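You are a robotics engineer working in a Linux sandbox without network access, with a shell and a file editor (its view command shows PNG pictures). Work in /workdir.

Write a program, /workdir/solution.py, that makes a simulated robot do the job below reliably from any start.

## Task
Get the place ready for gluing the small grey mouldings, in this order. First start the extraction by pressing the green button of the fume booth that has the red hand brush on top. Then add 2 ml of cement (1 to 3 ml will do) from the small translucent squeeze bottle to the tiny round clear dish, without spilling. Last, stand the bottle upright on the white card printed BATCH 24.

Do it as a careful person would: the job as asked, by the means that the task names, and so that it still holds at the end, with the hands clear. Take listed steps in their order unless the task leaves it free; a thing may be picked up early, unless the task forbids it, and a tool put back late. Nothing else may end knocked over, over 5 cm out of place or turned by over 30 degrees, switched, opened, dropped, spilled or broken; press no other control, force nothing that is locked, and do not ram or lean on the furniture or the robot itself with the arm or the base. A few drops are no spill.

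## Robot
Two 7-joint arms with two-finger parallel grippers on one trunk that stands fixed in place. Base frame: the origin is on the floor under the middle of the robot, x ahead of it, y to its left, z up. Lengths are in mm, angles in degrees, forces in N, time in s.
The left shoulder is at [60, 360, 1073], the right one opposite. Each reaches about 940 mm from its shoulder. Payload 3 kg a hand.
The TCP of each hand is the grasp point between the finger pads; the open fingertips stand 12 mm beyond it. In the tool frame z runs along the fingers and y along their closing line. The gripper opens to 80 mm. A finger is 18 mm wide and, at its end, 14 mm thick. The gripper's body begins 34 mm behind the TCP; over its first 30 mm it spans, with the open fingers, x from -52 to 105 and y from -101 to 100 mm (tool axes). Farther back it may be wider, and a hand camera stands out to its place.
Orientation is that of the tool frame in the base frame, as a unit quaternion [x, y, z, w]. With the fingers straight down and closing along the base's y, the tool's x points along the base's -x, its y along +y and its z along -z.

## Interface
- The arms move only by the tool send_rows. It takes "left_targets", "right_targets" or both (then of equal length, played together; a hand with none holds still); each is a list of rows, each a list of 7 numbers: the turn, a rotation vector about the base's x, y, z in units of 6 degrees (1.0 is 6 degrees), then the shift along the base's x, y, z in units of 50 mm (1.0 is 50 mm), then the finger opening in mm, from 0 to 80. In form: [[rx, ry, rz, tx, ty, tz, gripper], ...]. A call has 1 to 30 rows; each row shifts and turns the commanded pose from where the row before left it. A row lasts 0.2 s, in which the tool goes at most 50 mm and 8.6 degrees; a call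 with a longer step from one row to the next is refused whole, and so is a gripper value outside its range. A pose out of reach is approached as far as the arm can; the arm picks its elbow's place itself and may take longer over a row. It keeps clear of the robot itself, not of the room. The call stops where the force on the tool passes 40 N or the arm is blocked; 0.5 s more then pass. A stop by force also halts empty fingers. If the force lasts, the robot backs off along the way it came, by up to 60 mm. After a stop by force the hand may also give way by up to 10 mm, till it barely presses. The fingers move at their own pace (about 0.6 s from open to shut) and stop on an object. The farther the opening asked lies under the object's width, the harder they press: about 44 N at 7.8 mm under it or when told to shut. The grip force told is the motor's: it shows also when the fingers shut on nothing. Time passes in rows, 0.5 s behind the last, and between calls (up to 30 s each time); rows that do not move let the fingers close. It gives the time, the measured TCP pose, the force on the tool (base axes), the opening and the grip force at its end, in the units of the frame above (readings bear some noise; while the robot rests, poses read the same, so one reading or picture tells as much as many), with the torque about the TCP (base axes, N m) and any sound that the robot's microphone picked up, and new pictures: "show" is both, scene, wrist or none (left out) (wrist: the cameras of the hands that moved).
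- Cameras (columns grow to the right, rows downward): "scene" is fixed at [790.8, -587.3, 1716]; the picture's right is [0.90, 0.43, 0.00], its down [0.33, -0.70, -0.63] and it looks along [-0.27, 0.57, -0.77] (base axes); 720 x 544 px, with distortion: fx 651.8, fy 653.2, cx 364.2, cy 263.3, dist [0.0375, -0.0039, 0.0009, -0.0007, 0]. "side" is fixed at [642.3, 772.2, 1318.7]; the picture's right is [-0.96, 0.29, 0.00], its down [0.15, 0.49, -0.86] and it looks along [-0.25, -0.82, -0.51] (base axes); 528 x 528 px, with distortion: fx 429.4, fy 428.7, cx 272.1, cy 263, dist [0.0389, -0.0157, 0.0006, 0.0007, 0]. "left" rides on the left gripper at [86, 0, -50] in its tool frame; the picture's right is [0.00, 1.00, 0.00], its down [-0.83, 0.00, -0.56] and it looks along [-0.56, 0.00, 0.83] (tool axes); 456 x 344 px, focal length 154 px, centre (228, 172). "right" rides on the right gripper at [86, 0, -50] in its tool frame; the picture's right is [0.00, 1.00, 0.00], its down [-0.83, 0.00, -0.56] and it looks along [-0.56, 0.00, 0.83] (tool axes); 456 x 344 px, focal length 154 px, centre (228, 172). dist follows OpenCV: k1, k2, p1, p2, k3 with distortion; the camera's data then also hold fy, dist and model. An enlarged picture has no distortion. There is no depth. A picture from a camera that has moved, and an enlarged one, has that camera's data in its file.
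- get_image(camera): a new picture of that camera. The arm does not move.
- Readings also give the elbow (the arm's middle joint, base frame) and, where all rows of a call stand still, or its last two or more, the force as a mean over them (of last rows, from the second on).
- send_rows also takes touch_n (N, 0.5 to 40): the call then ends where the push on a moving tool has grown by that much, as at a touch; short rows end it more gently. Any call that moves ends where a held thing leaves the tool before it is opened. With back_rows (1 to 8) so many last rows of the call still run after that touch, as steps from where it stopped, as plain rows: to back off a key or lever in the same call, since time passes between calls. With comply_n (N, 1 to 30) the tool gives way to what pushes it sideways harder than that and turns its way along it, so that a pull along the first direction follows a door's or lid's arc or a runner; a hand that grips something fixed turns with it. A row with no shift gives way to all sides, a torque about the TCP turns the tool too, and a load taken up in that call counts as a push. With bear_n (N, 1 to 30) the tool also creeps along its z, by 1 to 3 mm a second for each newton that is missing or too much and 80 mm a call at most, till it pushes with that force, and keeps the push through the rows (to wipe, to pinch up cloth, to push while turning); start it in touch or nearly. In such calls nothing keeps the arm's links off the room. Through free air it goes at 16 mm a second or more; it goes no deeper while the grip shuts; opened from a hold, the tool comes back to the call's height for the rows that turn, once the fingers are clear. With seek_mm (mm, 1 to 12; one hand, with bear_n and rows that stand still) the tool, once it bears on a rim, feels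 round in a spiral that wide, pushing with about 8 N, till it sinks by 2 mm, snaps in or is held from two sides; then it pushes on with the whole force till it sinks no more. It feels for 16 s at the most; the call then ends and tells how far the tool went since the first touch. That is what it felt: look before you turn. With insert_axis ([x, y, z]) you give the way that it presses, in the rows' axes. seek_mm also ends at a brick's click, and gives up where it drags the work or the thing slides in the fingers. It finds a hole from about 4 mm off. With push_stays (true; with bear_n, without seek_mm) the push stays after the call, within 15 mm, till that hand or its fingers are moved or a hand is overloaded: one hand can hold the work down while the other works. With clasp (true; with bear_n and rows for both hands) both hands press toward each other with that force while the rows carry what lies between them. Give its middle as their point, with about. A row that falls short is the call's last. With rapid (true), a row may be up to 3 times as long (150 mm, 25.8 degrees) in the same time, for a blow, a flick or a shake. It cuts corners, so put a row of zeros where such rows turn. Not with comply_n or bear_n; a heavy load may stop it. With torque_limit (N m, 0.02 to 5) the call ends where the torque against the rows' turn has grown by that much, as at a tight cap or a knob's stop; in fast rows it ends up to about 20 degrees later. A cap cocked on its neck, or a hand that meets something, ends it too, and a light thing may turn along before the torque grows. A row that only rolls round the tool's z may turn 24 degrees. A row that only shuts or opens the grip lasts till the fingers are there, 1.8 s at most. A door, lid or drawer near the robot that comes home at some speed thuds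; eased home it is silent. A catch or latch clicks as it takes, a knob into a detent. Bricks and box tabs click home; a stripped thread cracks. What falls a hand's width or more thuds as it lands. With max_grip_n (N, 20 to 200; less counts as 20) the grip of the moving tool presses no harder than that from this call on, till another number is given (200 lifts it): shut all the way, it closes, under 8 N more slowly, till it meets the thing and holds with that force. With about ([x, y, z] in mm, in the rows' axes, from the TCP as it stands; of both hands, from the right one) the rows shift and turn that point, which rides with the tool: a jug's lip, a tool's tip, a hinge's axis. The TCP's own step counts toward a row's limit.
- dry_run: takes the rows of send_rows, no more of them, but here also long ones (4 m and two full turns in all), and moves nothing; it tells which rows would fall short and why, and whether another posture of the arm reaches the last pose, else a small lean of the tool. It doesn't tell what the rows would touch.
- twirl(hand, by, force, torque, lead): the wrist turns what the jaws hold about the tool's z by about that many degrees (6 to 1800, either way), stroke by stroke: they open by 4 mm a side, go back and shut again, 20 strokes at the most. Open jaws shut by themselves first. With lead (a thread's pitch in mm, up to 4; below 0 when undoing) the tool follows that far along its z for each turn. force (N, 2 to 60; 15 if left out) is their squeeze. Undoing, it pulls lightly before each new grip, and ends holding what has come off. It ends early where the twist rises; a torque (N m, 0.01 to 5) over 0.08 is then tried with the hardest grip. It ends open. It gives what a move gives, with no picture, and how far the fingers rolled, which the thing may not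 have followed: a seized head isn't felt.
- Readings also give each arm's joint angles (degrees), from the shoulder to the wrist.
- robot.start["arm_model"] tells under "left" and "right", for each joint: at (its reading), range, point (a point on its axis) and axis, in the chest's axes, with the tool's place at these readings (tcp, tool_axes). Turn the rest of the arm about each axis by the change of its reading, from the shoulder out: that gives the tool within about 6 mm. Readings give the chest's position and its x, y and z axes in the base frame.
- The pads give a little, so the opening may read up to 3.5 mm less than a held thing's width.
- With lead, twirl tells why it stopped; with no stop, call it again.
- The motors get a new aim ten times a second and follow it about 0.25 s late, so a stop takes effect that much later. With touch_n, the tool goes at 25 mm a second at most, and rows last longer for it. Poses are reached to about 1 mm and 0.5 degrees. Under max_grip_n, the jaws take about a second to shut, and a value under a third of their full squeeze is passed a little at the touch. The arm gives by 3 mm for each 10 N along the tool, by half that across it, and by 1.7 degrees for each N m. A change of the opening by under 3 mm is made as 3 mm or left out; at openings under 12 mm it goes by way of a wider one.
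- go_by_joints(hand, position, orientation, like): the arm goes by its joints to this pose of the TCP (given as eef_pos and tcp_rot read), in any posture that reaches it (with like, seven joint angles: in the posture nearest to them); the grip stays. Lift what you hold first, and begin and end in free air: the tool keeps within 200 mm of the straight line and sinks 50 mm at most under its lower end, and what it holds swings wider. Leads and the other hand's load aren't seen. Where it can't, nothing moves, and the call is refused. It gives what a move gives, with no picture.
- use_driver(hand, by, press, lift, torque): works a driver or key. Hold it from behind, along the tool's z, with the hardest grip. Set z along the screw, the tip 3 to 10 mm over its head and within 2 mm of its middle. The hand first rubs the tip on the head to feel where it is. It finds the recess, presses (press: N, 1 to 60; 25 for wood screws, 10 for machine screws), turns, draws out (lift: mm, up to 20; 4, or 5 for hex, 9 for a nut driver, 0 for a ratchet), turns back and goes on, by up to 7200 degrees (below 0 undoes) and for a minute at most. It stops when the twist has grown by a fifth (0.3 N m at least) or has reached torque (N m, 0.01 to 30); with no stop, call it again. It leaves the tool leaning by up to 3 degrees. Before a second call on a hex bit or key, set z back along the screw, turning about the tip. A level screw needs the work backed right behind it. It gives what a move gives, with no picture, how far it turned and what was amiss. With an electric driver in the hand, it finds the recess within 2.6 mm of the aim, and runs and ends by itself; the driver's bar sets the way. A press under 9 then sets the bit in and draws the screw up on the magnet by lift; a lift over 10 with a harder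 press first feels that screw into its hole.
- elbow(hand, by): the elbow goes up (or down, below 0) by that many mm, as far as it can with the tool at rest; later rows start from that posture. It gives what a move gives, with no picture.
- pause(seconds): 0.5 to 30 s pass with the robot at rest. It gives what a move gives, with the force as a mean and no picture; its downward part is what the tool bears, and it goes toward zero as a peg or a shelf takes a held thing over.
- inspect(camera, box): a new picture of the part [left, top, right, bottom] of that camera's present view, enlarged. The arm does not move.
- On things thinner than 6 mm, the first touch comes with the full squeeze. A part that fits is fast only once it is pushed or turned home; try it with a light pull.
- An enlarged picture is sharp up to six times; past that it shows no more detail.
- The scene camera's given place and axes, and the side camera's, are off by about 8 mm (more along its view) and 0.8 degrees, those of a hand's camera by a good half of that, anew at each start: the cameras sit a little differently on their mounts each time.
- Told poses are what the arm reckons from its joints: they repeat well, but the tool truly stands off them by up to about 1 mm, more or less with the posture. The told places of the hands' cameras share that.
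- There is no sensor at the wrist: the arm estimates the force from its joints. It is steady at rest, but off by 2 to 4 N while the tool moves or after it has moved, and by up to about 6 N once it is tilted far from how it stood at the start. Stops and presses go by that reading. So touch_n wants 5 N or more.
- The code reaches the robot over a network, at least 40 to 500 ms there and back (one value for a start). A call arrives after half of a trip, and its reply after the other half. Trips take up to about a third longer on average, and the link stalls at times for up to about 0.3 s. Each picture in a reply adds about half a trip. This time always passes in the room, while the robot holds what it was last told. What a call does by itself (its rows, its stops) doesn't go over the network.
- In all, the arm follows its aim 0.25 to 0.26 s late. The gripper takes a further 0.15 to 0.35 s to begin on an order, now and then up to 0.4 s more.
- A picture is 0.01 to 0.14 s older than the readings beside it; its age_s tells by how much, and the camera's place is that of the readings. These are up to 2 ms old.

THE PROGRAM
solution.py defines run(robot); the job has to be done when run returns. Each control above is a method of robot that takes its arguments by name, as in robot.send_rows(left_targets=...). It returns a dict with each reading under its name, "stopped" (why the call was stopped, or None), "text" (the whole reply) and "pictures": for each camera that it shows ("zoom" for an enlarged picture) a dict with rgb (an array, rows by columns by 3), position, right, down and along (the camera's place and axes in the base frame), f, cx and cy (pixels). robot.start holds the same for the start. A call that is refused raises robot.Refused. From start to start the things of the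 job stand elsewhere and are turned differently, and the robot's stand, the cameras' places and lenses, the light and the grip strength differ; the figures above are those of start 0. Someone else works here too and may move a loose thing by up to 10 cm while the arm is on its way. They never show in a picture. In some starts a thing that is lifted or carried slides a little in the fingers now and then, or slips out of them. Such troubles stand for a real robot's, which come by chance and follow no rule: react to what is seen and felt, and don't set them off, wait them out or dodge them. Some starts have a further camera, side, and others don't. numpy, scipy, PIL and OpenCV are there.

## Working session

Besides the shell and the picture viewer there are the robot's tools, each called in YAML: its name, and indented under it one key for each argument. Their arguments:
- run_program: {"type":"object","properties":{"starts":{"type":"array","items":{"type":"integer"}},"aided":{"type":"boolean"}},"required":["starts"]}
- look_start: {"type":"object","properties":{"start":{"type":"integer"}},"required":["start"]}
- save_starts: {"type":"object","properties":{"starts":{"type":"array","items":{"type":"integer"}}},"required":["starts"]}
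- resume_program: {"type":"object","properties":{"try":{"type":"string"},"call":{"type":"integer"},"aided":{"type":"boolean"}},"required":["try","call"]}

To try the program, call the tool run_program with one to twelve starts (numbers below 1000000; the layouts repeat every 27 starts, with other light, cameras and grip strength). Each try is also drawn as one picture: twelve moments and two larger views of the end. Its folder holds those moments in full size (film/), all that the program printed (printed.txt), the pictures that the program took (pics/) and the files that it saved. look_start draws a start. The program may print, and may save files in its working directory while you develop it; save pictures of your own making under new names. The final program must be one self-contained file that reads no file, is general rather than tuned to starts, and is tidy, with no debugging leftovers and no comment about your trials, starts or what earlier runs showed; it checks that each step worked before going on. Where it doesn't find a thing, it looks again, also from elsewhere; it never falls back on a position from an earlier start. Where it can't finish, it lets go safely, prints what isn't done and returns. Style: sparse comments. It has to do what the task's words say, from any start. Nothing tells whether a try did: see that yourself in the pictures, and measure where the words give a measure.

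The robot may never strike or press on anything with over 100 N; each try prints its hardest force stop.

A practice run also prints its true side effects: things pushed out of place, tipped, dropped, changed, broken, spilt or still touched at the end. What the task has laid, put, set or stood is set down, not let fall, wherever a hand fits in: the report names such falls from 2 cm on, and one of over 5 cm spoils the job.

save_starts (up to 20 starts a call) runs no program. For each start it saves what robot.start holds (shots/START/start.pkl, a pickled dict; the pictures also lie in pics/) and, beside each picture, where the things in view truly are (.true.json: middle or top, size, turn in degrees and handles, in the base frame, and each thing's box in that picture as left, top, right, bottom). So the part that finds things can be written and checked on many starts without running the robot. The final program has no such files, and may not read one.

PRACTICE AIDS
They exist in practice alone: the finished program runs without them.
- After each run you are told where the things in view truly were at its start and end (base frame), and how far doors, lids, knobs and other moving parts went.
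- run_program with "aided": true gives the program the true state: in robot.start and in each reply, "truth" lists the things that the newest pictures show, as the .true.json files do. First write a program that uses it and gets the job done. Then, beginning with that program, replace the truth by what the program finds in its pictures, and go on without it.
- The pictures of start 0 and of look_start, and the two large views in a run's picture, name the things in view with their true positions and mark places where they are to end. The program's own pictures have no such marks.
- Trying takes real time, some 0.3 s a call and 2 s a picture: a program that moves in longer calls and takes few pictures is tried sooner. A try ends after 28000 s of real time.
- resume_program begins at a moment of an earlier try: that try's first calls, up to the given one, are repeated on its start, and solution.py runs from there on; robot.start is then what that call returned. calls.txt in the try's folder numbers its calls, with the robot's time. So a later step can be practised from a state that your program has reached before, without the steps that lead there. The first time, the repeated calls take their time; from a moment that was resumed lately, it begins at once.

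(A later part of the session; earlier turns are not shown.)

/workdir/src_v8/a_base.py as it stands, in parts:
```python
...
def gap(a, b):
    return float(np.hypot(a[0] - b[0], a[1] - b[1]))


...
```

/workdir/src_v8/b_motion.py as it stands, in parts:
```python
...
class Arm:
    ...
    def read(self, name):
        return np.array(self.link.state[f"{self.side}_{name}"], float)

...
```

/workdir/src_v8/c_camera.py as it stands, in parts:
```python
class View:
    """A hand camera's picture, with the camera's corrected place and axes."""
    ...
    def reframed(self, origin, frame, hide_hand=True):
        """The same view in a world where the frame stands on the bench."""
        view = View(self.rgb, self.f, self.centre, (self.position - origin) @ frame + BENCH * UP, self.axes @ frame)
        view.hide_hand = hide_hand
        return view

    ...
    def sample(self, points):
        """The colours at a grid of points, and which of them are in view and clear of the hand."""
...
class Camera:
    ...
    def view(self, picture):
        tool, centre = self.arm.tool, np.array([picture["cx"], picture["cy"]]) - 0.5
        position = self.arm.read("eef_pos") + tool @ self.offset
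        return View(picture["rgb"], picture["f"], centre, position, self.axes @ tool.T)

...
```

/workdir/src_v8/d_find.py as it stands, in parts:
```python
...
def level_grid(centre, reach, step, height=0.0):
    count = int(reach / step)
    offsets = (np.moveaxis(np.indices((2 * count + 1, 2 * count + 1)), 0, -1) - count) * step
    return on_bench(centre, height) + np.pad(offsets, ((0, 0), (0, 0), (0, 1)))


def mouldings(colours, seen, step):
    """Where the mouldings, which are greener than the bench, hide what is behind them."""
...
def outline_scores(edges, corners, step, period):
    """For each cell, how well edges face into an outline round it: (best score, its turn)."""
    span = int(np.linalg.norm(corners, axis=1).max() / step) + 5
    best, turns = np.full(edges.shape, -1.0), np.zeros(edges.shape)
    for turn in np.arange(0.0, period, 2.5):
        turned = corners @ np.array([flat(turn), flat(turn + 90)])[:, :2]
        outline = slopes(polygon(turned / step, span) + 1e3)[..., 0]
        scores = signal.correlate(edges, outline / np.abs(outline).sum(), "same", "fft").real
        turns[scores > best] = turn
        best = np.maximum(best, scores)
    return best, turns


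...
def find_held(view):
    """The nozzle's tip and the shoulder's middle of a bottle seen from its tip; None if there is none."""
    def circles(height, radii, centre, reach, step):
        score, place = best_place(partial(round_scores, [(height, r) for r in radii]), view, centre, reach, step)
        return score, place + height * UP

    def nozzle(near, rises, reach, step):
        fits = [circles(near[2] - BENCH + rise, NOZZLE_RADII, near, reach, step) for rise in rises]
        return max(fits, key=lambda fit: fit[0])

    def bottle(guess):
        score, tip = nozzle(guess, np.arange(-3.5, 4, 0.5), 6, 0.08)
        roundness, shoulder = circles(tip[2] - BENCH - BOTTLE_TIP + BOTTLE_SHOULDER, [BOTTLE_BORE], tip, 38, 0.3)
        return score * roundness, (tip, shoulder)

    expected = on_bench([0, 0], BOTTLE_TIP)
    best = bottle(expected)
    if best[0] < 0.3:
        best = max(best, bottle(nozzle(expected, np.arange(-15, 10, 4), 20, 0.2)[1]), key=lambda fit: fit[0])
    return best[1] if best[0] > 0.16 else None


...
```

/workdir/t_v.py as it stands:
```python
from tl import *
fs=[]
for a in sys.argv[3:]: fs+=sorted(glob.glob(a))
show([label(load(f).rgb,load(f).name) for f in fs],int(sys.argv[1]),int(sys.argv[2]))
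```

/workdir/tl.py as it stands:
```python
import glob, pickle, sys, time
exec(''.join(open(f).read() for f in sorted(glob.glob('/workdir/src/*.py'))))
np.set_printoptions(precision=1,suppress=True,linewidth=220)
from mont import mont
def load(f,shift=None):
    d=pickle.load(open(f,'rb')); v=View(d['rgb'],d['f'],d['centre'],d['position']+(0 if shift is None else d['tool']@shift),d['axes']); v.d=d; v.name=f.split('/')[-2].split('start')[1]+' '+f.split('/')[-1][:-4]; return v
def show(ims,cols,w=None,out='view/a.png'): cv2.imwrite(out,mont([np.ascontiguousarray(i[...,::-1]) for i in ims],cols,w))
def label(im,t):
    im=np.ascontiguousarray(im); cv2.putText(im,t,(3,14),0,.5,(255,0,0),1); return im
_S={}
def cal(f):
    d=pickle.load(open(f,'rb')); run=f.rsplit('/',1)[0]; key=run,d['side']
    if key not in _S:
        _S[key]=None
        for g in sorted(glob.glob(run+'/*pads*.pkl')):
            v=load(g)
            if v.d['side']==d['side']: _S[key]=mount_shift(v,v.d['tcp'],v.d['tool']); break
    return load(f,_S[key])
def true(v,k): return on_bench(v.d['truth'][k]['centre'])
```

run_program:
  starts: [438,440,448,439,433,435,442,457,452,444]

```text
start 438: the program ran to its end; ended at 211 s after 112 calls; force stops 0; side effects: none; picture: runs/073_start438/film.png
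truly, at the start (base frame, mm): green start button of the left fume booth middle [894.0, -363.0, 898.0], slid to -0.0 (shut 0.0, open 4.0); squeeze bottle of plastic cement middle [597.0, 59.0, 791.0], turned 99.0 degrees; clear cement dish middle [785.0, 255.0, 753.0], turned 41.0 degrees; batch card middle [363.0, 234.0, 751.0], turned 28.0 degrees; sheet of paper with paint spots middle [958.0, 255.0, 1060.0], its own corners [[904.0, 306.0, 1060.0], [912.0, 196.0, 1060.0], [1012.0, 203.0, 1060.0], [1004.0, 313.0, 1060.0]], 100% lying open; plain-headed moulding middle [700.0, 127.0, 754.0], turned -65.0 degrees; cone peg middle [656.0, 70.0, 752.0], turned -70.0 degrees; cone peg middle [670.0, 71.0, 752.0], turned 10.0 degrees; cone peg middle [636.0, 54.0, 752.0], turned 150.0 degrees; cone peg middle [682.0, 58.0, 752.0], turned -120.0 degrees; cone peg middle [652.0, 51.0, 752.0], turned 160.0 degrees; cone peg middle [665.0, 45.0, 752.0], turned -10.0 degrees; cone peg middle [680.0, 42.0, 752.0], turned 110.0 degrees; cone peg middle [644.0, 37.0, 752.0], turned -30.0 degrees; cone peg middle [657.0, 31.0, 752.0], turned 25.0 degrees; cone peg middle [636.0, 23.0, 752.0], turned 70.0 degrees
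truly, at the end (base frame, mm): green start button of the left fume booth middle [894.0, -363.0, 898.0], slid to -0.0 (shut 0.0, open 4.0); squeeze bottle of plastic cement middle [363.0, 232.0, 794.0], turned -163.0 degrees; clear cement dish middle [785.0, 255.0, 753.0], turned 41.0 degrees; batch card middle [363.0, 234.0, 751.0], turned 28.0 degrees
truly, parts that move: green start button of the left fume booth slides from 0 (shut) to 4 (open) mm: -0 at the start, -0 to 4 on the way, -0 at the end; red stop button of the left fume booth slides from 0 (shut) to 4 (open) mm: -0 at the start, -0 to -0 on the way, -0 at the end; fan speed knob of the left fume booth turns from 0 (shut) to 120 (open) degrees: 0 at the start, 0 to 0 on the way, 0 at the end
survey| 50 b 0.55 [598.1  58.1] | 55 c 0.72 [364.3 233.1] | 63 d 0.73 [784.5 254. ] | 69 b 0.55 [596.7  58.3] | 74 b 0.37 [596.4  58.9] | FILL 24.6| .17.8 .......101 d 0.72 [785. 254.] | 
DOSE h75 l8 L 5.0| (15.0) 18.5 (11.6) .>18.0 L None| (11.1) .>18.5 L None| (10.8) .>18.3 L 6.8| (11.3) .>18.0 L 7.6| given 1.90/1.68| j+0.3 .......184 c 0.62 [362.6 233.3] | ..notouch -1.2| .200 b 0.38 [363.4 230.6] | 205 b 0.38 [363.7 230.6] | FILL lost 0.92| Done: the extraction is on, about 1.9 ml were added, and the bottle stands on the card.

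start 440: the program ran to its end; ended at 188 s after 106 calls; force stops 0; side effects: none; picture: runs/073_start440/film.png
truly, at the start (base frame, mm): green start button of the left fume booth middle [894.0, -263.0, 898.0], slid to -0.0 (shut 0.0, open 4.0); squeeze bottle of plastic cement middle [609.0, 203.0, 791.0], turned 43.0 degrees; clear cement dish middle [810.0, 221.0, 753.0], turned 3.0 degrees; batch card middle [415.0, 310.0, 751.0], turned 154.0 degrees; cone peg middle [636.0, 154.0, 752.0], turned 150.0 degrees; cone peg middle [656.0, 170.0, 752.0], turned -70.0 degrees; cone peg middle [644.0, 137.0, 752.0], turned -30.0 degrees; cone peg middle [652.0, 151.0, 752.0], turned 160.0 degrees; cone peg middle [636.0, 123.0, 752.0], turned 70.0 degrees; cone peg middle [670.0, 171.0, 752.0], turned 10.0 degrees; cone peg middle [665.0, 145.0, 752.0], turned -10.0 degrees; cone peg middle [657.0, 131.0, 752.0], turned 25.0 degrees; cone peg middle [659.0, 113.0, 752.0], turned -140.0 degrees; cone peg middle [682.0, 158.0, 752.0], turned -120.0 degrees; plain-headed moulding middle [700.0, 227.0, 754.0], turned -65.0 degrees; cone peg middle [680.0, 142.0, 752.0], turned 110.0 degrees
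truly, at the end (base frame, mm): green start button of the left fume booth middle [894.0, -263.0, 898.0], slid to -0.0 (shut 0.0, open 4.0); squeeze bottle of plastic cement middle [413.0, 310.0, 794.0], turned -2.0 degrees; clear cement dish middle [810.0, 221.0, 753.0], turned 3.0 degrees; batch card middle [415.0, 310.0, 751.0], turned 154.0 degrees
truly, parts that move: green start button of the left fume booth slides from 0 (shut) to 4 (open) mm: -0 at the start, -0 to 3.7 on the way, -0 at the end; red stop button of the left fume booth slides from 0 (shut) to 4 (open) mm: -0 at the start, -0 to -0 on the way, -0 at the end; fan speed knob of the left fume booth turns from 0 (shut) to 120 (open) degrees: 0 at the start, 0 to 0 on the way, 0 at the end; thumb key of the lighter slides from 0 (shut) to 5 (open) mm: -0 at the start, -0 to -0 on the way, -0 at the end
survey| 49 b 0.52 [608.2 203.6] | 53 c 0.73 [415.1 309.9] | 62 d 0.73 [809.7 220.4] | 68 b 0.44 [608.7 202.6] | 71 b 0.36 [608.9 201.2] | FILL 24.35| .17.4 ......94 d 0.69 [809.8 220.5] | 
DOSE h-90 l0 L 4.4| (10.7) 20.9 (10.9) .>20.2 L None| (10.9) .>20.3 L 6.1| (11.2) .>20.5 L 6.9| given 1.83/1.68| ........162 c 0.70 [413.9 309. ] | ..touch 0.1| .178 b 0.35 [412.8 309.1] | 183 b 0.36 [413.2 309.1] | FILL lost 1.60| Done: the extraction is on, about 1.8 ml were added, and the bottle stands on the card.

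start 448: the program ran to its end; ended at 197 s after 132 calls; force stops 0; side effects: none; picture: runs/073_start448/film.png
truly, at the start (base frame, mm): green start button of the left fume booth middle [844.0, -213.0, 898.0], slid to -0.0 (shut 0.0, open 4.0); squeeze bottle of plastic cement middle [603.0, 337.0, 791.0], turned 172.0 degrees; clear cement dish middle [761.0, 370.0, 753.0], turned 127.0 degrees; batch card middle [447.0, 321.0, 751.0], turned -57.0 degrees; small moulding middle [674.0, 333.0, 752.0], turned -40.0 degrees; plain-headed moulding middle [650.0, 277.0, 754.0], turned -65.0 degrees; cone peg middle [620.0, 222.0, 752.0], turned 10.0 degrees; cone peg middle [586.0, 204.0, 752.0], turned 150.0 degrees; cone peg middle [602.0, 201.0, 752.0], turned 160.0 degrees; cone peg middle [632.0, 208.0, 752.0], turned -120.0 degrees; cone peg middle [615.0, 195.0, 752.0], turned -10.0 degrees; cone peg middle [594.0, 188.0, 752.0], turned -30.0 degrees; cone peg middle [630.0, 192.0, 752.0], turned 110.0 degrees; sheet of paper with paint spots middle [908.0, 405.0, 1060.0], its own corners [[854.0, 456.0, 1060.0], [862.0, 347.0, 1060.0], [962.0, 354.0, 1060.0], [954.0, 463.0, 1060.0]], 100% lying open; cone peg middle [607.0, 181.0, 752.0], turned 25.0 degrees; cone peg middle [586.0, 173.0, 752.0], turned 70.0 degrees
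truly, at the end (base frame, mm): green start button of the left fume booth middle [844.0, -213.0, 898.0], slid to -0.0 (shut 0.0, open 4.0); squeeze bottle of plastic cement middle [447.0, 322.0, 794.0], turned -145.0 degrees; clear cement dish middle [761.0, 370.0, 753.0], turned 127.0 degrees; batch card middle [447.0, 321.0, 751.0], turned -57.0 degrees
truly, parts that move: green start button of the left fume booth slides from 0 (shut) to 4 (open) mm: -0 at the start, -0 to 3.6 on the way, -0 at the end; red stop button of the left fume booth slides from 0 (shut) to 4 (open) mm: -0 at the start, -0 to -0 on the way, -0 at the end; fan speed knob of the left fume booth turns from 0 (shut) to 120 (open) degrees: 0 at the start, 0 to 0 on the way, 0 at the end
survey| 41 b 0.53 [602.8 336. ] | 44 c 0.70 [447.9 320.3] | 52 d 0.75 [760.7 370.5] | 58 b 0.55 [602.2 337.8] | 62 b 0.30 [602.7 337.4] | FILL 24.35| .18.4 ......80 d 0.69 [760.9 370.4] | 
DOSE h75 l0 L 4.3| (7.9) 20.6 (10.4) 19.9 (14.0) .>20.4 L None| (14.2) .>20.6 L 5.9| (13.2) .>20.5 L 6.5| (13.3) .>20.5 L 7.1| given 2.04/1.64| .......149 c 0.65 [446.9 321.7] | ..touch 0.8| .161 b 0.40 [462.2 323.3] d15| 163 b 0.41 [462.4 323.2] | .18.6 ...175 c 0.62 [447.  321.8] | ..touch 0.3| .187 b 0.40 [446.2 321.8] | 192 b 0.39 [446.3 321.9] | FILL lost 2.12| Done: the extraction is on, about 2.0 ml were added, and the bottle stands on the card.

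start 439: the program ran to its end; ended at 173 s after 107 calls; force stops 0; side effects: none; picture: runs/073_start439/film.png
truly, at the start (base frame, mm): green start button of the left fume booth middle [411.0, -783.0, 898.0], slid to -0.0 (shut 0.0, open 4.0); squeeze bottle of plastic cement middle [536.0, -177.0, 791.0], turned -142.0 degrees; clear cement dish middle [388.0, -242.0, 753.0], turned 122.0 degrees; batch card middle [482.0, 11.0, 751.0], turned 17.0 degrees; black-headed moulding middle [385.0, -462.0, 754.0], turned 155.0 degrees; black-headed moulding middle [405.0, -451.0, 754.0], turned 105.0 degrees; black-headed moulding middle [390.0, -478.0, 754.0], turned 65.0 degrees; black-headed moulding middle [425.0, -449.0, 754.0], turned 65.0 degrees; black-headed moulding middle [394.0, -495.0, 754.0], turned 125.0 degrees; black-headed moulding middle [445.0, -455.0, 754.0], turned 15.0 degrees; black-headed moulding middle [393.0, -516.0, 754.0], turned -175.0 degrees; black-headed moulding middle [465.0, -470.0, 754.0], turned 115.0 degrees; black-headed moulding middle [389.0, -537.0, 754.0], turned 35.0 degrees; black-headed moulding middle [477.0, -491.0, 754.0], turned -5.0 degrees; cone peg middle [510.0, -350.0, 752.0], turned 175.0 degrees; cone peg middle [501.0, -327.0, 752.0], turned 25.0 degrees
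truly, at the end (base frame, mm): green start button of the left fume booth middle [411.0, -783.0, 898.0], slid to -0.0 (shut 0.0, open 4.0); squeeze bottle of plastic cement middle [481.0, 11.0, 794.0], turned 128.0 degrees; clear cement dish middle [388.0, -242.0, 753.0], turned 122.0 degrees; batch card middle [482.0, 11.0, 751.0], turned 17.0 degrees; red stop button of the left fume booth middle [407.0, -787.0, 985.0], slid to -0.0 (shut 0.0, open 4.0)
truly, parts that move: green start button of the left fume booth slides from 0 (shut) to 4 (open) mm: -0 at the start, -0 to 4 on the way, -0 at the end; red stop button of the left fume booth slides from 0 (shut) to 4 (open) mm: -0 at the start, -0 to -0 on the way, -0 at the end; fan speed knob of the left fume booth turns from 0 (shut) to 120 (open) degrees: 0 at the start, 0 to 0 on the way, 0 at the end
survey| 46 b 0.58 [ 535.8 -178.4] | 50 c 0.78 [483.    9.8] | 56 d 0.70 [ 388.  -243.4] | 61 b 0.54 [ 536.2 -178.7] | 66 b 0.36 [ 537.4 -177.3] | FILL 23.7| .17.4 .....84 d 0.65 [ 388.9 -241.4] | 
DOSE h-75 l0 L 4.8| (11.9) .>17.8 L None| (11.9) .>18.0 L None| (11.8) .>17.9 L 6.6| (12.0) .>17.9 L 7.0| (11.6) .>18.2 L 7.4| given 1.90/1.84| .....152 c 0.65 [482.8  10.8] | ..touch 0.5| .163 b 0.36 [480.4  10.8] | 168 b 0.37 [481.2  10.3] | FILL lost 2.27| Done: the extraction is on, about 1.9 ml were added, and the bottle stands on the card.

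start 433: the program ran to its end; ended at 209 s after 124 calls; force stops 0; side effects: something was spilt; picture: runs/073_start433/film.png
truly, at the start (base frame, mm): green start button of the left fume booth middle [844.0, -213.0, 898.0], slid to -0.0 (shut 0.0, open 4.0); squeeze bottle of plastic cement middle [570.0, 122.0, 791.0], turned -160.0 degrees; clear cement dish middle [685.0, 395.0, 753.0], turned 120.0 degrees; batch card middle [362.0, 191.0, 751.0], turned 154.0 degrees; cone peg middle [586.0, 204.0, 752.0], turned 150.0 degrees; cone peg middle [606.0, 220.0, 752.0], turned -70.0 degrees; plain-headed moulding middle [650.0, 277.0, 754.0], turned -65.0 degrees; cone peg middle [602.0, 201.0, 752.0], turned 160.0 degrees; cone peg middle [620.0, 222.0, 752.0], turned 10.0 degrees; small moulding middle [661.0, 351.0, 752.0], turned -90.0 degrees; cone peg middle [594.0, 188.0, 752.0], turned -30.0 degrees; cone peg middle [632.0, 208.0, 752.0], turned -120.0 degrees; cone peg middle [615.0, 195.0, 752.0], turned -10.0 degrees; small moulding middle [674.0, 333.0, 752.0], turned -40.0 degrees; cone peg middle [586.0, 173.0, 752.0], turned 70.0 degrees; cone peg middle [607.0, 181.0, 752.0], turned 25.0 degrees
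truly, at the end (base frame, mm): green start button of the left fume booth middle [844.0, -213.0, 898.0], slid to -0.0 (shut 0.0, open 4.0); squeeze bottle of plastic cement middle [361.0, 191.0, 794.0], turned 154.0 degrees; clear cement dish middle [686.0, 395.0, 753.0], turned 120.0 degrees; batch card middle [362.0, 191.0, 751.0], turned 153.0 degrees
truly, parts that move: green start button of the left fume booth slides from 0 (shut) to 4 (open) mm: -0 at the start, -0 to 3.5 on the way, -0 at the end; red stop button of the left fume booth slides from 0 (shut) to 4 (open) mm: -0 at the start, -0 to -0 on the way, -0 at the end; fan speed knob of the left fume booth turns from 0 (shut) to 120 (open) degrees: 0 at the start, 0 to 0 on the way, 0 at the end
survey| 43 b 0.40 [571.6 124.1] | 48 c 0.72 [363.4 192.5] | 55 d 0.52 [686.6 394.5] | 61 b 0.44 [572.6 122. ] | 70 b 0.37 [570.3 121.2] | FILL 23.65| .20.0 .......98 d 0.32 [686.6 394. ] | 
DOSE h-315 l8 L None| (10.8) .>20.0 (10.4) 20.0 (10.8) .>19.9 given 1.10/1.10| .....notouch -0.1| .160 b 0.38 [569.5 121.3] | 165 b 0.38 [569.4 121.3] | FILL lost 2.87| 167 b 0.37 [569.1 121.2] | .19.7 .......186 c 0.66 [361.3 191. ] | ..touch -0.2| .200 b 0.35 [360.8 191.6] | 205 b 0.36 [360.9 191.7] | FILL lost 3.10| Done: the extraction is on, about 2.5 ml were added, and the bottle stands on the card.

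start 435: the program ran to its end; ended at 263 s after 165 calls; force stops 0; side effects: none; picture: runs/073_start435/film.png
truly, at the start (base frame, mm): green start button of the left fume booth middle [894.0, -213.0, 898.0], slid to -0.0 (shut 0.0, open 4.0); squeeze bottle of plastic cement middle [632.0, 341.0, 791.0], turned -170.0 degrees; clear cement dish middle [745.0, 388.0, 753.0], turned -38.0 degrees; batch card middle [408.0, 274.0, 751.0], turned 162.0 degrees; cone peg middle [636.0, 204.0, 752.0], turned 150.0 degrees; cone peg middle [656.0, 220.0, 752.0], turned -70.0 degrees; cone peg middle [652.0, 201.0, 752.0], turned 160.0 degrees; cone peg middle [644.0, 187.0, 752.0], turned -30.0 degrees; cone peg middle [670.0, 221.0, 752.0], turned 10.0 degrees; cone peg middle [665.0, 195.0, 752.0], turned -10.0 degrees; cone peg middle [657.0, 181.0, 752.0], turned 25.0 degrees; cone peg middle [659.0, 163.0, 752.0], turned -140.0 degrees; cone peg middle [682.0, 208.0, 752.0], turned -120.0 degrees; plain-headed moulding middle [700.0, 277.0, 754.0], turned -65.0 degrees; cone peg middle [680.0, 192.0, 752.0], turned 110.0 degrees; small moulding middle [724.0, 333.0, 752.0], turned -40.0 degrees
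truly, at the end (base frame, mm): green start button of the left fume booth middle [894.0, -213.0, 898.0], slid to -0.0 (shut 0.0, open 4.0); squeeze bottle of plastic cement middle [705.0, 343.0, 794.0], turned -161.0 degrees; clear cement dish middle [750.0, 392.0, 753.0], turned -40.0 degrees; batch card middle [408.0, 274.0, 751.0], turned 162.0 degrees
truly, parts that move: green start button of the left fume booth slides from 0 (shut) to 4 (open) mm: -0 at the start, -0 to 3.6 on the way, -0 at the end; red stop button of the left fume booth slides from 0 (shut) to 4 (open) mm: -0 at the start, -0 to -0 on the way, -0 at the end; fan speed knob of the left fume booth turns from 0 (shut) to 120 (open) degrees: 0 at the start, 0 to 0 on the way, 0 at the end
survey| 38 b 0.56 [630.1 340.5] | 42 c 0.78 [406.1 274.2] | 49 d 0.52 [744.9 387.8] d6| 54 b 0.51 [631.2 341.7] | 57 b 0.36 [631.6 340.2] | FILL 24.95| .19.9 ....72 d 0.31 [745.1 387.2] | 
DOSE h45 l4 L None| (13.0) .>19.5 (13.1) .>20.3 given 0.82/0.82| ..touch -0.5| .114 b 0.36 [631.6 341.3] | 118 b 0.35 [631.8 341.1] | FILL lost 0.70| 120 b 0.37 [631.8 341.2] | .20.3 ...EXC the bottle slipped out of the fingers from [685.8 327.7 807.9  44.7  66.1] [  16.8   37.7   -3.7  116.5 -107.5   53.2  -26.1] to [718.2 359.9 816.8  45.   28. ] at [718.8 359.7 816.3  45.3  28.2] [ -6.4  36.8   7.3 109.4 -63.2  26.6 -80.1] [ 0.4 -0.8 -0.4] 31.2| survey| 150 b NO 0.24 [702.8 342.5] d7| 153 b NO 0.20 [283.3 244. ] d38| 154 b NO 0.21 [254.1 226.9] d28| survey| 187 b NO 0.25 [706.6 343.9] d10| 190 b NO 0.10 [251.4  90.6] d45| 193 b NO 0.08 [503.2  -1.2] d35| survey| 226 b NO 0.24 [706.6 344.7] d9| 229 b NO 0.21 [237.  321.6] d40| 230 b NO 0.18 [285.8 274.4] d40| Not done: adding the cement, standing the bottle on the card; the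 bottle was not found.
257 b NO 0.02 [690.4 282.7] d83|

start 442: the program ran to its end; ended at 191 s after 120 calls; force stops 0; side effects: none; picture: runs/073_start442/film.png
truly, at the start (base frame, mm): green start button of the left fume booth middle [894.0, -163.0, 898.0], slid to -0.0 (shut 0.0, open 4.0); squeeze bottle of plastic cement middle [622.0, 393.0, 791.0], turned 19.0 degrees; clear cement dish middle [784.0, 321.0, 753.0], turned 58.0 degrees; batch card middle [528.0, 222.0, 751.0], turned -87.0 degrees; cone peg middle [636.0, 254.0, 752.0], turned 150.0 degrees; cone peg middle [636.0, 223.0, 752.0], turned 70.0 degrees; cone peg middle [644.0, 238.0, 752.0], turned -30.0 degrees; cone peg middle [652.0, 251.0, 752.0], turned 160.0 degrees; cone peg middle [656.0, 270.0, 752.0], turned -70.0 degrees; cone peg middle [659.0, 213.0, 752.0], turned -140.0 degrees; cone peg middle [657.0, 231.0, 752.0], turned 25.0 degrees; cone peg middle [665.0, 245.0, 752.0], turned -10.0 degrees; cone peg middle [670.0, 272.0, 752.0], turned 10.0 degrees; cone peg middle [682.0, 258.0, 752.0], turned -120.0 degrees; cone peg middle [680.0, 242.0, 752.0], turned 110.0 degrees; plain-headed moulding middle [700.0, 327.0, 754.0], turned -65.0 degrees
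truly, at the end (base frame, mm): green start button of the left fume booth middle [894.0, -163.0, 898.0], slid to -0.0 (shut 0.0, open 4.0); squeeze bottle of plastic cement middle [529.0, 221.0, 794.0], turned 153.0 degrees; clear cement dish middle [784.0, 321.0, 753.0], turned 58.0 degrees; batch card middle [528.0, 222.0, 751.0], turned -87.0 degrees
truly, parts that move: green start button of the left fume booth slides from 0 (shut) to 4 (open) mm: -0 at the start, -0 to 3.7 on the way, -0 at the end; red stop button of the left fume booth slides from 0 (shut) to 4 (open) mm: -0 at the start, -0 to -0 on the way, -0 at the end; fan speed knob of the left fume booth turns from 0 (shut) to 120 (open) degrees: 0 at the start, 0 to 0 on the way, 0 at the end; thumb key of the lighter slides from 0 (shut) to 5 (open) mm: -0 at the start, -0 to -0 on the way, -0 at the end
survey| 40 b 0.49 [621.8 392.9] | 44 c 0.67 [528.  222.4] | 50 d 0.67 [783.9 320. ] | 56 b 0.42 [622.2 392.1] | 60 b 0.35 [621.5 391.7] | FILL 24.6| .17.5 .......80 d 0.68 [783.6 320.2] | 
DOSE h75 l0 L 4.4| (13.5) .>20.6 L None| (10.4) 20.3 (13.7) .>20.8 L None| (13.3) .>21.2 L 5.9| (13.3) .>20.5 L 6.6| (13.1) .>20.7 L 6.8| (13.3) .>20.0 L 7.4| given 2.19/2.62| .......170 c 0.63 [527.5 221.5] | ..notouch 0.1| .182 b 0.35 [529.4 221.2] | 187 b 0.34 [529.3 221. ] | FILL lost 3.17| Done: the extraction is on, about 2.2 ml were added, and the bottle stands on the card.

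start 457: the program ran to its end; ended at 256 s after 124 calls; force stops 0; side effects: none; picture: runs/073_start457/film.png
truly, at the start (base frame, mm): green start button of the left fume booth middle [844.0, -263.0, 898.0], slid to -0.0 (shut 0.0, open 4.0); squeeze bottle of plastic cement middle [552.0, 236.0, 791.0], turned 163.0 degrees; clear cement dish middle [734.0, 201.0, 753.0], turned 153.0 degrees; batch card middle [377.0, 284.0, 751.0], turned 37.0 degrees; plain-headed moulding middle [650.0, 227.0, 754.0], turned -65.0 degrees; cone peg middle [606.0, 170.0, 752.0], turned -70.0 degrees; cone peg middle [586.0, 154.0, 752.0], turned 150.0 degrees; cone peg middle [620.0, 171.0, 752.0], turned 10.0 degrees; cone peg middle [602.0, 151.0, 752.0], turned 160.0 degrees; cone peg middle [632.0, 158.0, 752.0], turned -120.0 degrees; cone peg middle [594.0, 137.0, 752.0], turned -30.0 degrees; cone peg middle [615.0, 145.0, 752.0], turned -10.0 degrees; cone peg middle [630.0, 142.0, 752.0], turned 110.0 degrees; sheet of paper with paint spots middle [908.0, 355.0, 1060.0], its own corners [[854.0, 406.0, 1060.0], [862.0, 296.0, 1060.0], [962.0, 303.0, 1060.0], [954.0, 413.0, 1060.0]], 100% lying open; cone peg middle [586.0, 123.0, 752.0], turned 70.0 degrees; cone peg middle [607.0, 131.0, 752.0], turned 25.0 degrees
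truly, at the end (base frame, mm): green start button of the left fume booth middle [844.0, -263.0, 898.0], slid to -0.0 (shut 0.0, open 4.0); squeeze bottle of plastic cement middle [377.0, 287.0, 794.0], turned -9.0 degrees; clear cement dish middle [734.0, 201.0, 753.0], turned 153.0 degrees; batch card middle [377.0, 284.0, 751.0], turned 37.0 degrees
truly, parts that move: green start button of the left fume booth slides from 0 (shut) to 4 (open) mm: -0 at the start, -0 to 4 on the way, -0 at the end; red stop button of the left fume booth slides from 0 (shut) to 4 (open) mm: -0 at the start, -0 to -0 on the way, -0 at the end; fan speed knob of the left fume booth turns from 0 (shut) to 120 (open) degrees: 0 at the start, 0 to 0 on the way, 0 at the end; thumb key of the lighter slides from 0 (shut) to 5 (open) mm: -0 at the start, -0 to -0 on the way, -0 at the end
survey| 55 b 0.39 [551.3 238.4] | 60 c 0.71 [375.3 286.4] d7| 70 d 0.78 [731.7 198.4] d8| 76 b 0.48 [550.4 233.2] d10| 80 b 0.33 [552.1 233.3] | FILL 23.9| h2.7 p66 [-34.6  -1.8  12.7]|17.9 ......j+0.3 108 d 0.73 [732.7 200.8] | 
DOSE h-105 l0 L 4.4| (10.0) 17.3 (9.9) 17.4 (12.1) .>17.6 L None| (11.9) .>18.2 L 5.7| (11.8) .>17.6 L 5.9| (12.7) .>17.3 L 6.4| (12.1) .>17.7 L 6.8| (12.1) .>17.2 L 7.2| given 2.04/1.97| ..j+0.1 .....227 c 0.65 [377.  285.7] | ..touch 0.9| .244 b 0.37 [377.2 288.8] | 250 b 0.38 [377.1 288.8] | FILL lost 1.75| Done: the extraction is on, about 2.0 ml were added, and the bottle stands on the card.

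start 452: the program ran to its end; ended at 179 s after 117 calls; force stops 0; side effects: none; picture: runs/073_start452/film.png
truly, at the start (base frame, mm): green start button of the left fume booth middle [844.0, -213.0, 898.0], slid to -0.0 (shut 0.0, open 4.0); squeeze bottle of plastic cement middle [527.0, 436.0, 791.0], turned 30.0 degrees; clear cement dish middle [713.0, 93.0, 753.0], turned -2.0 degrees; batch card middle [300.0, 258.0, 751.0], turned 168.0 degrees; cone peg middle [586.0, 204.0, 752.0], turned 150.0 degrees; cone peg middle [606.0, 220.0, 752.0], turned -70.0 degrees; cone peg middle [602.0, 201.0, 752.0], turned 160.0 degrees; cone peg middle [620.0, 221.0, 752.0], turned 10.0 degrees; cone peg middle [594.0, 187.0, 752.0], turned -30.0 degrees; cone peg middle [586.0, 173.0, 752.0], turned 70.0 degrees; plain-headed moulding middle [650.0, 277.0, 754.0], turned -65.0 degrees; cone peg middle [615.0, 195.0, 752.0], turned -10.0 degrees; cone peg middle [632.0, 208.0, 752.0], turned -120.0 degrees; cone peg middle [607.0, 181.0, 752.0], turned 25.0 degrees; cone peg middle [630.0, 192.0, 752.0], turned 110.0 degrees; cone peg middle [609.0, 163.0, 752.0], turned -140.0 degrees
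truly, at the end (base frame, mm): green start button of the left fume booth middle [844.0, -213.0, 898.0], slid to -0.0 (shut 0.0, open 4.0); squeeze bottle of plastic cement middle [300.0, 258.0, 794.0], turned 103.0 degrees; clear cement dish middle [713.0, 93.0, 753.0], turned -2.0 degrees; batch card middle [300.0, 258.0, 751.0], turned 168.0 degrees
truly, parts that move: green start button of the left fume booth slides from 0 (shut) to 4 (open) mm: -0 at the start, -0 to 3.6 on the way, -0 at the end; red stop button of the left fume booth slides from 0 (shut) to 4 (open) mm: -0 at the start, -0 to -0 on the way, -0 at the end; fan speed knob of the left fume booth turns from 0 (shut) to 120 (open) degrees: 0 at the start, 0 to 0 on the way, 0 at the end; thumb key of the lighter slides from 0 (shut) to 5 (open) mm: -0 at the start, -0 to -0 on the way, -0 at the end
survey| 44 b 0.37 [527.1 436.4] | 49 c 0.75 [299.4 258.4] | 56 d 0.74 [712.7  93. ] | 62 b 0.34 [526.6 435.7] | 67 b 0.36 [527.4 436.1] | FILL 24.2| .19.2 .j+0.8 ..........97 d 0.70 [712.8  92.8] | 
DOSE h225 l8 L 4.6| (10.6) 19.8 (13.0) .>20.1 L None| (12.5) .>19.6 L 6.0| (12.4) .>19.9 L 7.2| given 1.90/1.30| ........158 c 0.59 [299.4 258.4] | ..touch 0.5| .171 b 0.32 [299.7 258.4] | 176 b 0.34 [299.7 258.3] | FILL lost 2.27| Done: the extraction is on, about 1.9 ml were added, and the bottle stands on the card.

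start 444: the program ran to its end; ended at 199 s after 126 calls; force stops 0; side effects: none; picture: runs/073_start444/film.png
truly, at the start (base frame, mm): green start button of the left fume booth middle [894.0, -213.0, 898.0], slid to -0.0 (shut 0.0, open 4.0); squeeze bottle of plastic cement middle [593.0, 116.0, 791.0], turned 45.0 degrees; clear cement dish middle [677.0, 122.0, 753.0], turned -152.0 degrees; batch card middle [468.0, 440.0, 751.0], turned 100.0 degrees; plain-headed moulding middle [700.0, 277.0, 754.0], turned -65.0 degrees; cone peg middle [732.0, 127.0, 752.0], turned 50.0 degrees; black-headed moulding middle [668.0, 33.0, 754.0], turned 110.0 degrees; blue dispensing needle middle [798.0, 168.0, 753.0], turned -148.0 degrees; crumpled tape scrap middle [807.0, 185.0, 753.0], turned -125.0 degrees; black-headed moulding middle [655.0, 17.0, 754.0], turned 150.0 degrees; crumpled tape scrap middle [825.0, 176.0, 753.0], turned -40.0 degrees; black-headed moulding middle [649.0, -5.0, 754.0], turned -160.0 degrees; black-headed moulding middle [769.0, 55.0, 754.0], turned 60.0 degrees; black-headed moulding middle [663.0, -12.0, 754.0], turned 110.0 degrees; plate moulding middle [845.0, 299.0, 752.0], turned 80.0 degrees; plain-headed moulding middle [850.0, 281.0, 754.0], turned 110.0 degrees
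truly, at the end (base frame, mm): green start button of the left fume booth middle [894.0, -213.0, 898.0], slid to -0.0 (shut 0.0, open 4.0); squeeze bottle of plastic cement middle [465.0, 438.0, 794.0], turned -100.0 degrees; clear cement dish middle [677.0, 122.0, 753.0], turned -152.0 degrees; batch card middle [468.0, 440.0, 751.0], turned 100.0 degrees
truly, parts that move: green start button of the left fume booth slides from 0 (shut) to 4 (open) mm: -0 at the start, -0 to 3.3 on the way, -0 at the end; red stop button of the left fume booth slides from 0 (shut) to 4 (open) mm: -0 at the start, -0 to -0 on the way, -0 at the end; fan speed knob of the left fume booth turns from 0 (shut) to 120 (open) degrees: 0 at the start, 0 to 0 on the way, 0 at the end; thumb key of the lighter slides from 0 (shut) to 5 (open) mm: -0 at the start, -0 to -0 on the way, -0 at the end
survey| 42 b 0.59 [592.6 115.2] | 47 c 0.72 [467.9 438.5] | 53 d 0.81 [676.6 120.3] | 58 b 0.60 [592.  114.9] | 63 b 0.36 [592.  115.6] | FILL 24.9| .20.1 h18.8 p66 [-54.    0.   22.3]|ASIDE| touch 2.9| h3.6 p66 [-57.4   0.3  23.3]|78 b 0.41 [598.  120.2] d7| 80 b 0.38 [597.7 119.7] | FILL 24.55| .19.3 ......98 d 0.78 [676.8 121.3] | 
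DOSE h-120 l0 L 5.0| (7.0) 19.5 (8.7) 19.4 (10.4) .>19.7 L None| (11.0) .>19.4 L 6.7| (10.7) 19.8 (12.7) .>19.7 L 7.1| (12.6) .>19.8 L 7.8| given 2.04/1.91| h3.4 p70 [-37.8   0.2  13.3]|......177 c 0.61 [467.2 440.3] | .j+0.6 touch -0.5| .190 b 0.38 [464.7 438.1] | 195 b 0.37 [464.8 438. ] | FILL lost 2.20| Done: the extraction is on, about 2.0 ml were added, and the bottle stands on the card.
```

```bash
cd /workdir; ls runs/073_start435/*bottle.pkl | tr '\n' ' '; python t_v.py 3 420 $(ls runs/073_start435/*bottle.pkl | tail -10 | head -9)
```

```text
runs/073_start435/03_bottle.pkl runs/073_start435/06_bottle.pkl runs/073_start435/07_bottle.pkl runs/073_start435/22_bottle.pkl runs/073_start435/23_bottle.pkl runs/073_start435/24_bottle.pkl runs/073_start435/31_bottle.pkl runs/073_start435/32_bottle.pkl runs/073_start435/33_bottle.pkl runs/073_start435/36_bottle.pkl runs/073_start435/37_bottle.pkl runs/073_start435/38_bottle.pkl runs/073_start435/42_bottle.pkl runs/073_start435/43_bottle.pkl runs/073_start435/44_bottle.pkl runs/073_start435/45_bottle.pkl 
```

View /workdir/view/a.png

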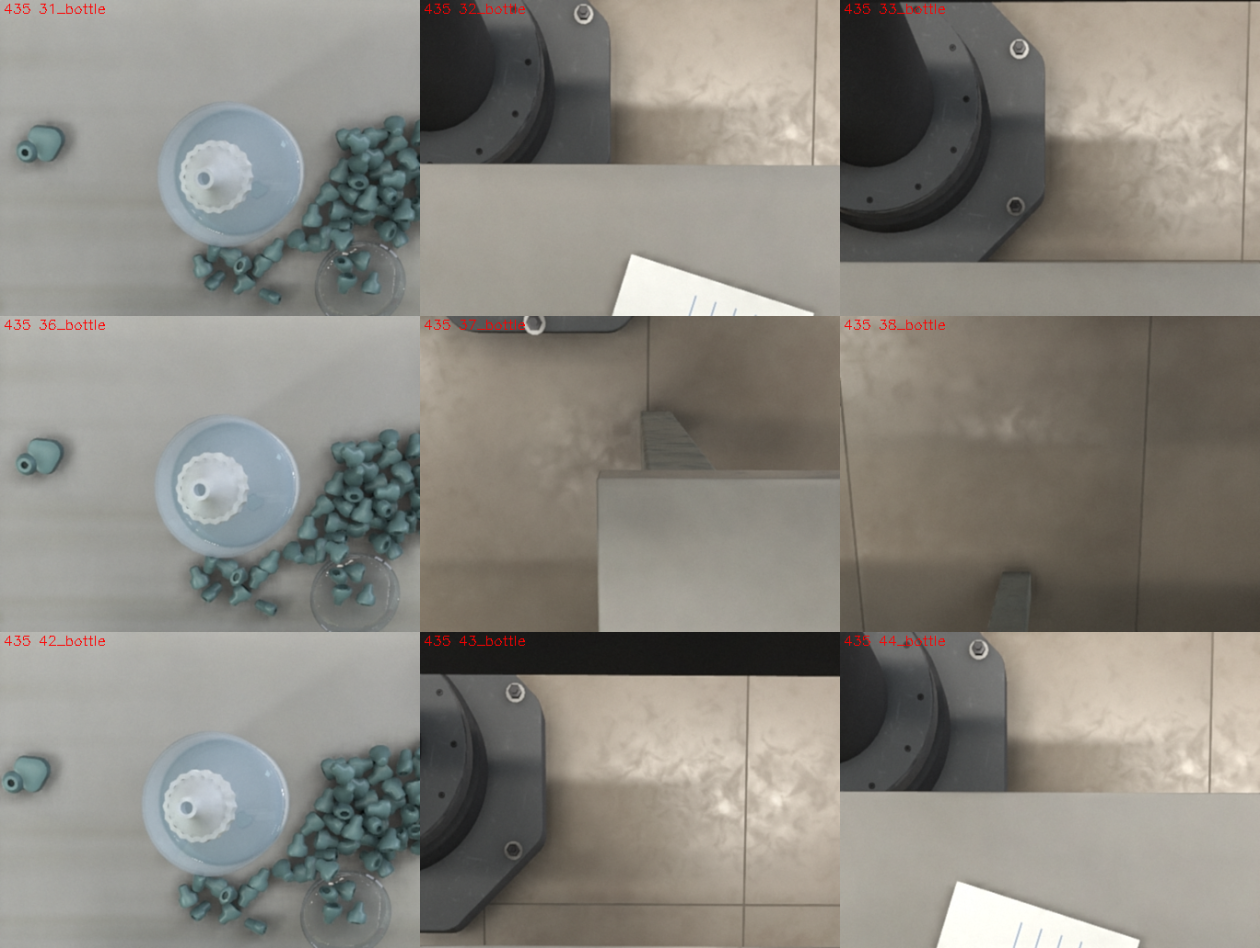

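```bash
cd /workdir && cat > t_bt.py <<'EOF'
import os; os.environ['OMP_NUM_THREADS']='1'
import glob,pickle,re
exec(''.join(open(f).read() for f in sorted(glob.glob('src/*.py'))))
def blueness(view, centre, height, radius):
    grid = level_grid(centre, radius+10, 0.5, height)
    colours, seen = view.sample(grid)
    bare, radii = seen & ~mouldings(colours, seen, 0.5), np.linalg.norm((grid - centre)[..., :2], axis=-1)
    blue = np.log(colours[..., 2] + 10) - np.log(colours[..., 0] + 10)
    inside, outside = (blue[bare & (np.abs(radii - radius - off) < 2)] for off in (-4.5, 6.5))
    return np.median(inside) - np.median(outside) if inside.size and outside.size else 0.0
R=[]
for f in sorted(glob.glob('runs/06[1-9]*/*bottle.pkl')+glob.glob('runs/07*/*bottle.pkl')):
    d=pickle.load(open(f,'rb')); v=View(d['rgb'],d['f'],d['centre'],d['position'],d['axes'])
    try: R.append((d['score'],blueness(v,d['place'],40,21),f[5:-11]))
    except Exception as e: print(f,'err')
A=np.array([r[:2] for r in R]); g=A[:,0]>0.26; print(g.sum(),np.percentile(A[g,1],[0,1,5,50,95,100]).round(2))
print(*[f'{r[2][:3]}{r[2][9:]} {r[0]:.2f} {r[1]:.2f};' for r in R if r[0]<=0.26 or r[1]<0.09])
EOF
python t_bt.py 2>&1 | grep -v Warn | cut -c1-2500
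```

```text
562 [0.02 0.03 0.04 0.1  0.2  0.22]
061156/14 0.15 -0.01; 061156/15 0.20 0.00; 061156/16 0.15 0.00; 061156/43 0.34 0.06; 061156/44 0.37 0.05; 061159/18 0.14 -0.01; 061159/19 0.09 -0.00; 061159/33 0.40 0.05; 061159/34 0.40 0.06; 061161/19 0.19 0.00; 061161/20 0.19 0.08; 061161/21 0.13 -0.00; 061164/06 0.35 0.05; 061164/17 0.12 0.02; 061164/18 0.13 -0.00; 061164/19 0.13 0.04; 062155/23 0.17 -0.00; 062155/24 0.15 0.00; 062155/25 0.15 0.00; 062155/31 0.21 0.08; 062155/32 0.18 -0.12; 062155/33 0.12 -0.01; 062155/40 0.19 -0.10; 062155/41 0.09 -0.07; 062155/42 0.19 0.07; 062164/06 0.35 0.06; 062164/17 0.20 0.04; 062164/18 0.14 0.04; 062164/19 0.15 -0.00; 062169/17 0.12 0.04; 062169/18 0.18 0.10; 062169/19 0.15 0.01; 063162/06 0.41 0.09; 063162/30 0.19 0.05; 063162/31 0.19 -0.01; 063162/32 0.24 0.00; 063162/33 0.20 0.00; 063162/36 0.16 -0.00; 063162/37 0.19 0.05; 063162/38 0.15 0.01; 063162/40 0.12 0.06; 063167/38 0.14 0.00; 063167/39 0.17 -0.02; 063167/40 0.14 0.00; 063167/50 0.35 0.08; 063167/51 0.35 0.07; 063169/17 0.18 0.09; 063169/18 0.17 0.07; 063169/19 0.17 0.00; 064171/61 0.33 0.08; 064171/62 0.33 0.08; 064172/07 0.37 0.08; 064172/08 0.43 0.09; 064172/55 0.41 0.04; 064172/56 0.40 0.05; 064173/43 0.38 0.08; 064173/48 0.39 0.06; 064173/49 0.37 0.06; 064173/85 0.34 0.07; 064173/86 0.36 0.07; 064174/61 0.37 0.02; 064174/62 0.37 0.02; 065171/14 0.38 0.07; 065171/56 0.42 0.08; 065171/61 0.41 0.08; 065171/73 0.32 0.06; 065171/74 0.33 0.06; 065175/33 0.32 0.09; 065175/56 0.38 0.08; 065175/75 0.37 0.07; 065175/76 0.38 0.07; 065176/07 0.28 0.08; 065176/65 0.32 0.09; 065176/66 0.32 0.09; 065176/67 0.33 0.09; 065176/86 0.33 0.09; 065176/99 0.34 0.09; 066190/07 0.38 0.08; 066190/32 0.37 0.08; 066190/33 0.34 0.08; 066190/34 0.35 0.08; 066190/47 0.36 0.04; 066190/48 0.37 0.04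; 066192/52 0.34 0.06; 066192/53 0.33 0.06; 066212/07 0.41 0.08; 066212/26 0.39 0.08; 066212/27 0.40 0.08; 066212/28 0.42 0.08; 066212/47 0.40 0.08; 066212/48 0.41 0.08; 066212/49 0.41 0.08; 066212/59 0.44 0.05; 066212/60 0.43 0.04; 066217/07 0.34 0.07; 066217/30 0.32 0.07; 066217/31 0.31 0.07; 066217/32 0.30 0.07; 066217/45 0.39 0.04; 066217/46 0.37 0.04; 066230/47 0.33 0.07; 067244/07 0.32 0.08; 067244/32 0.30 0.08; 067244/33 0.32 0.08; 067246/20 0.37 0.08; 067246/21 0.39 0.08; 067257/07 0.35 0.08; 067257/30 0.35 0.08; 067257/31 0.35 0.08; 067273/23 0.31 0.09; 067284/07 0.38 0.08; 067284/24 0.38 0.08; 067284/25 0.37 0.08; 067293/07 0.37 0.07; 067293/23 0.36 0.07; 067293/24 0.37 0.07; 068300/08 0.36 0.08; 068300/20 0.36 0.07; 068300/2
```

```bash
cd /workdir && cat > t_bt.py <<'EOF'
import os; os.environ['OMP_NUM_THREADS']='1'
import glob,pickle,re,time
s=''.join(open(f).read() for f in sorted(glob.glob('src/*.py'))).replace("return best[1] if best[0] > 0.16 else None","return best")
exec(s)
fs=sorted(glob.glob('runs/06[1-9]*/*bottle.pkl')+glob.glob('runs/07*/*bottle.pkl')); out=[]; good=[]
for i,f in enumerate(fs):
    d=pickle.load(open(f,'rb')); v=View(d['rgb'],d['f'],d['centre'],d['position'],d['axes'])
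    if d['score']>0.26 and i%12 or d['score']<0.15: continue
    sc,(tip,sh)=find_held(v.reframed(d['place'],np.eye(3))); lean=np.degrees(np.arctan2(gap(tip,sh),35))
    if d['score']>0.26: good.append((sc,lean))
    else: out.append(f"{f[5:8]}{f[14:-11]} {d['score']:.2f}>{sc:.2f}"+(f" lean{lean:.0f}" if sc>.1 else ''))
print(*out,sep='; '); print(np.percentile(good,[0,5,50,95,100],axis=0).T.round(2))
EOF
time python t_bt.py 2>&1 | grep -v Warn | cut -c1-2500
```

```text
061156/15 0.20>0.04; 061161/19 0.19>0.08; 061161/20 0.19>0.10 lean45; 062155/23 0.17>0.03; 062155/31 0.21>0.11 lean41; 062155/32 0.18>0.12 lean40; 062155/40 0.19>0.11 lean38; 062155/42 0.19>0.11 lean30; 062164/17 0.20>0.13 lean23; 062169/18 0.18>0.14 lean53; 062169/19 0.15>0.04; 063162/30 0.19>0.14 lean42; 063162/31 0.19>0.14 lean23; 063162/32 0.24>0.03; 063162/33 0.20>0.03; 063162/36 0.16>0.10; 063162/37 0.19>0.14 lean23; 063162/38 0.15>0.04; 063167/39 0.17>0.11 lean17; 063169/17 0.18>0.13 lean53; 063169/18 0.17>0.15 lean54; 063169/19 0.17>0.05; 069331/44 0.24>0.25 lean27; 069331/47 0.25>0.43 lean7; 069331/48 0.25>0.26 lean27; 069331/52 0.25>0.27 lean23; 069331/56 0.26>0.27 lean27; 071414/07 0.25>0.20 lean30; 071415/35 0.20>0.14 lean33; 072422/07 0.26>0.16 lean31; 073435/31 0.24>0.37 lean12; 073435/32 0.20>0.17 lean43; 073435/33 0.21>0.13 lean42; 073435/36 0.25>0.36 lean17; 073435/42 0.24>0.35 lean17; 073435/43 0.21>0.13 lean46; 073435/44 0.18>0.16 lean43
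[[ 0.14  0.16  0.24  0.58  0.7 ]
 [ 0.32  0.34 27.12 33.04 34.17]]
real	1m6.000s
user	1m3.086s
sys	0m2.610s
```

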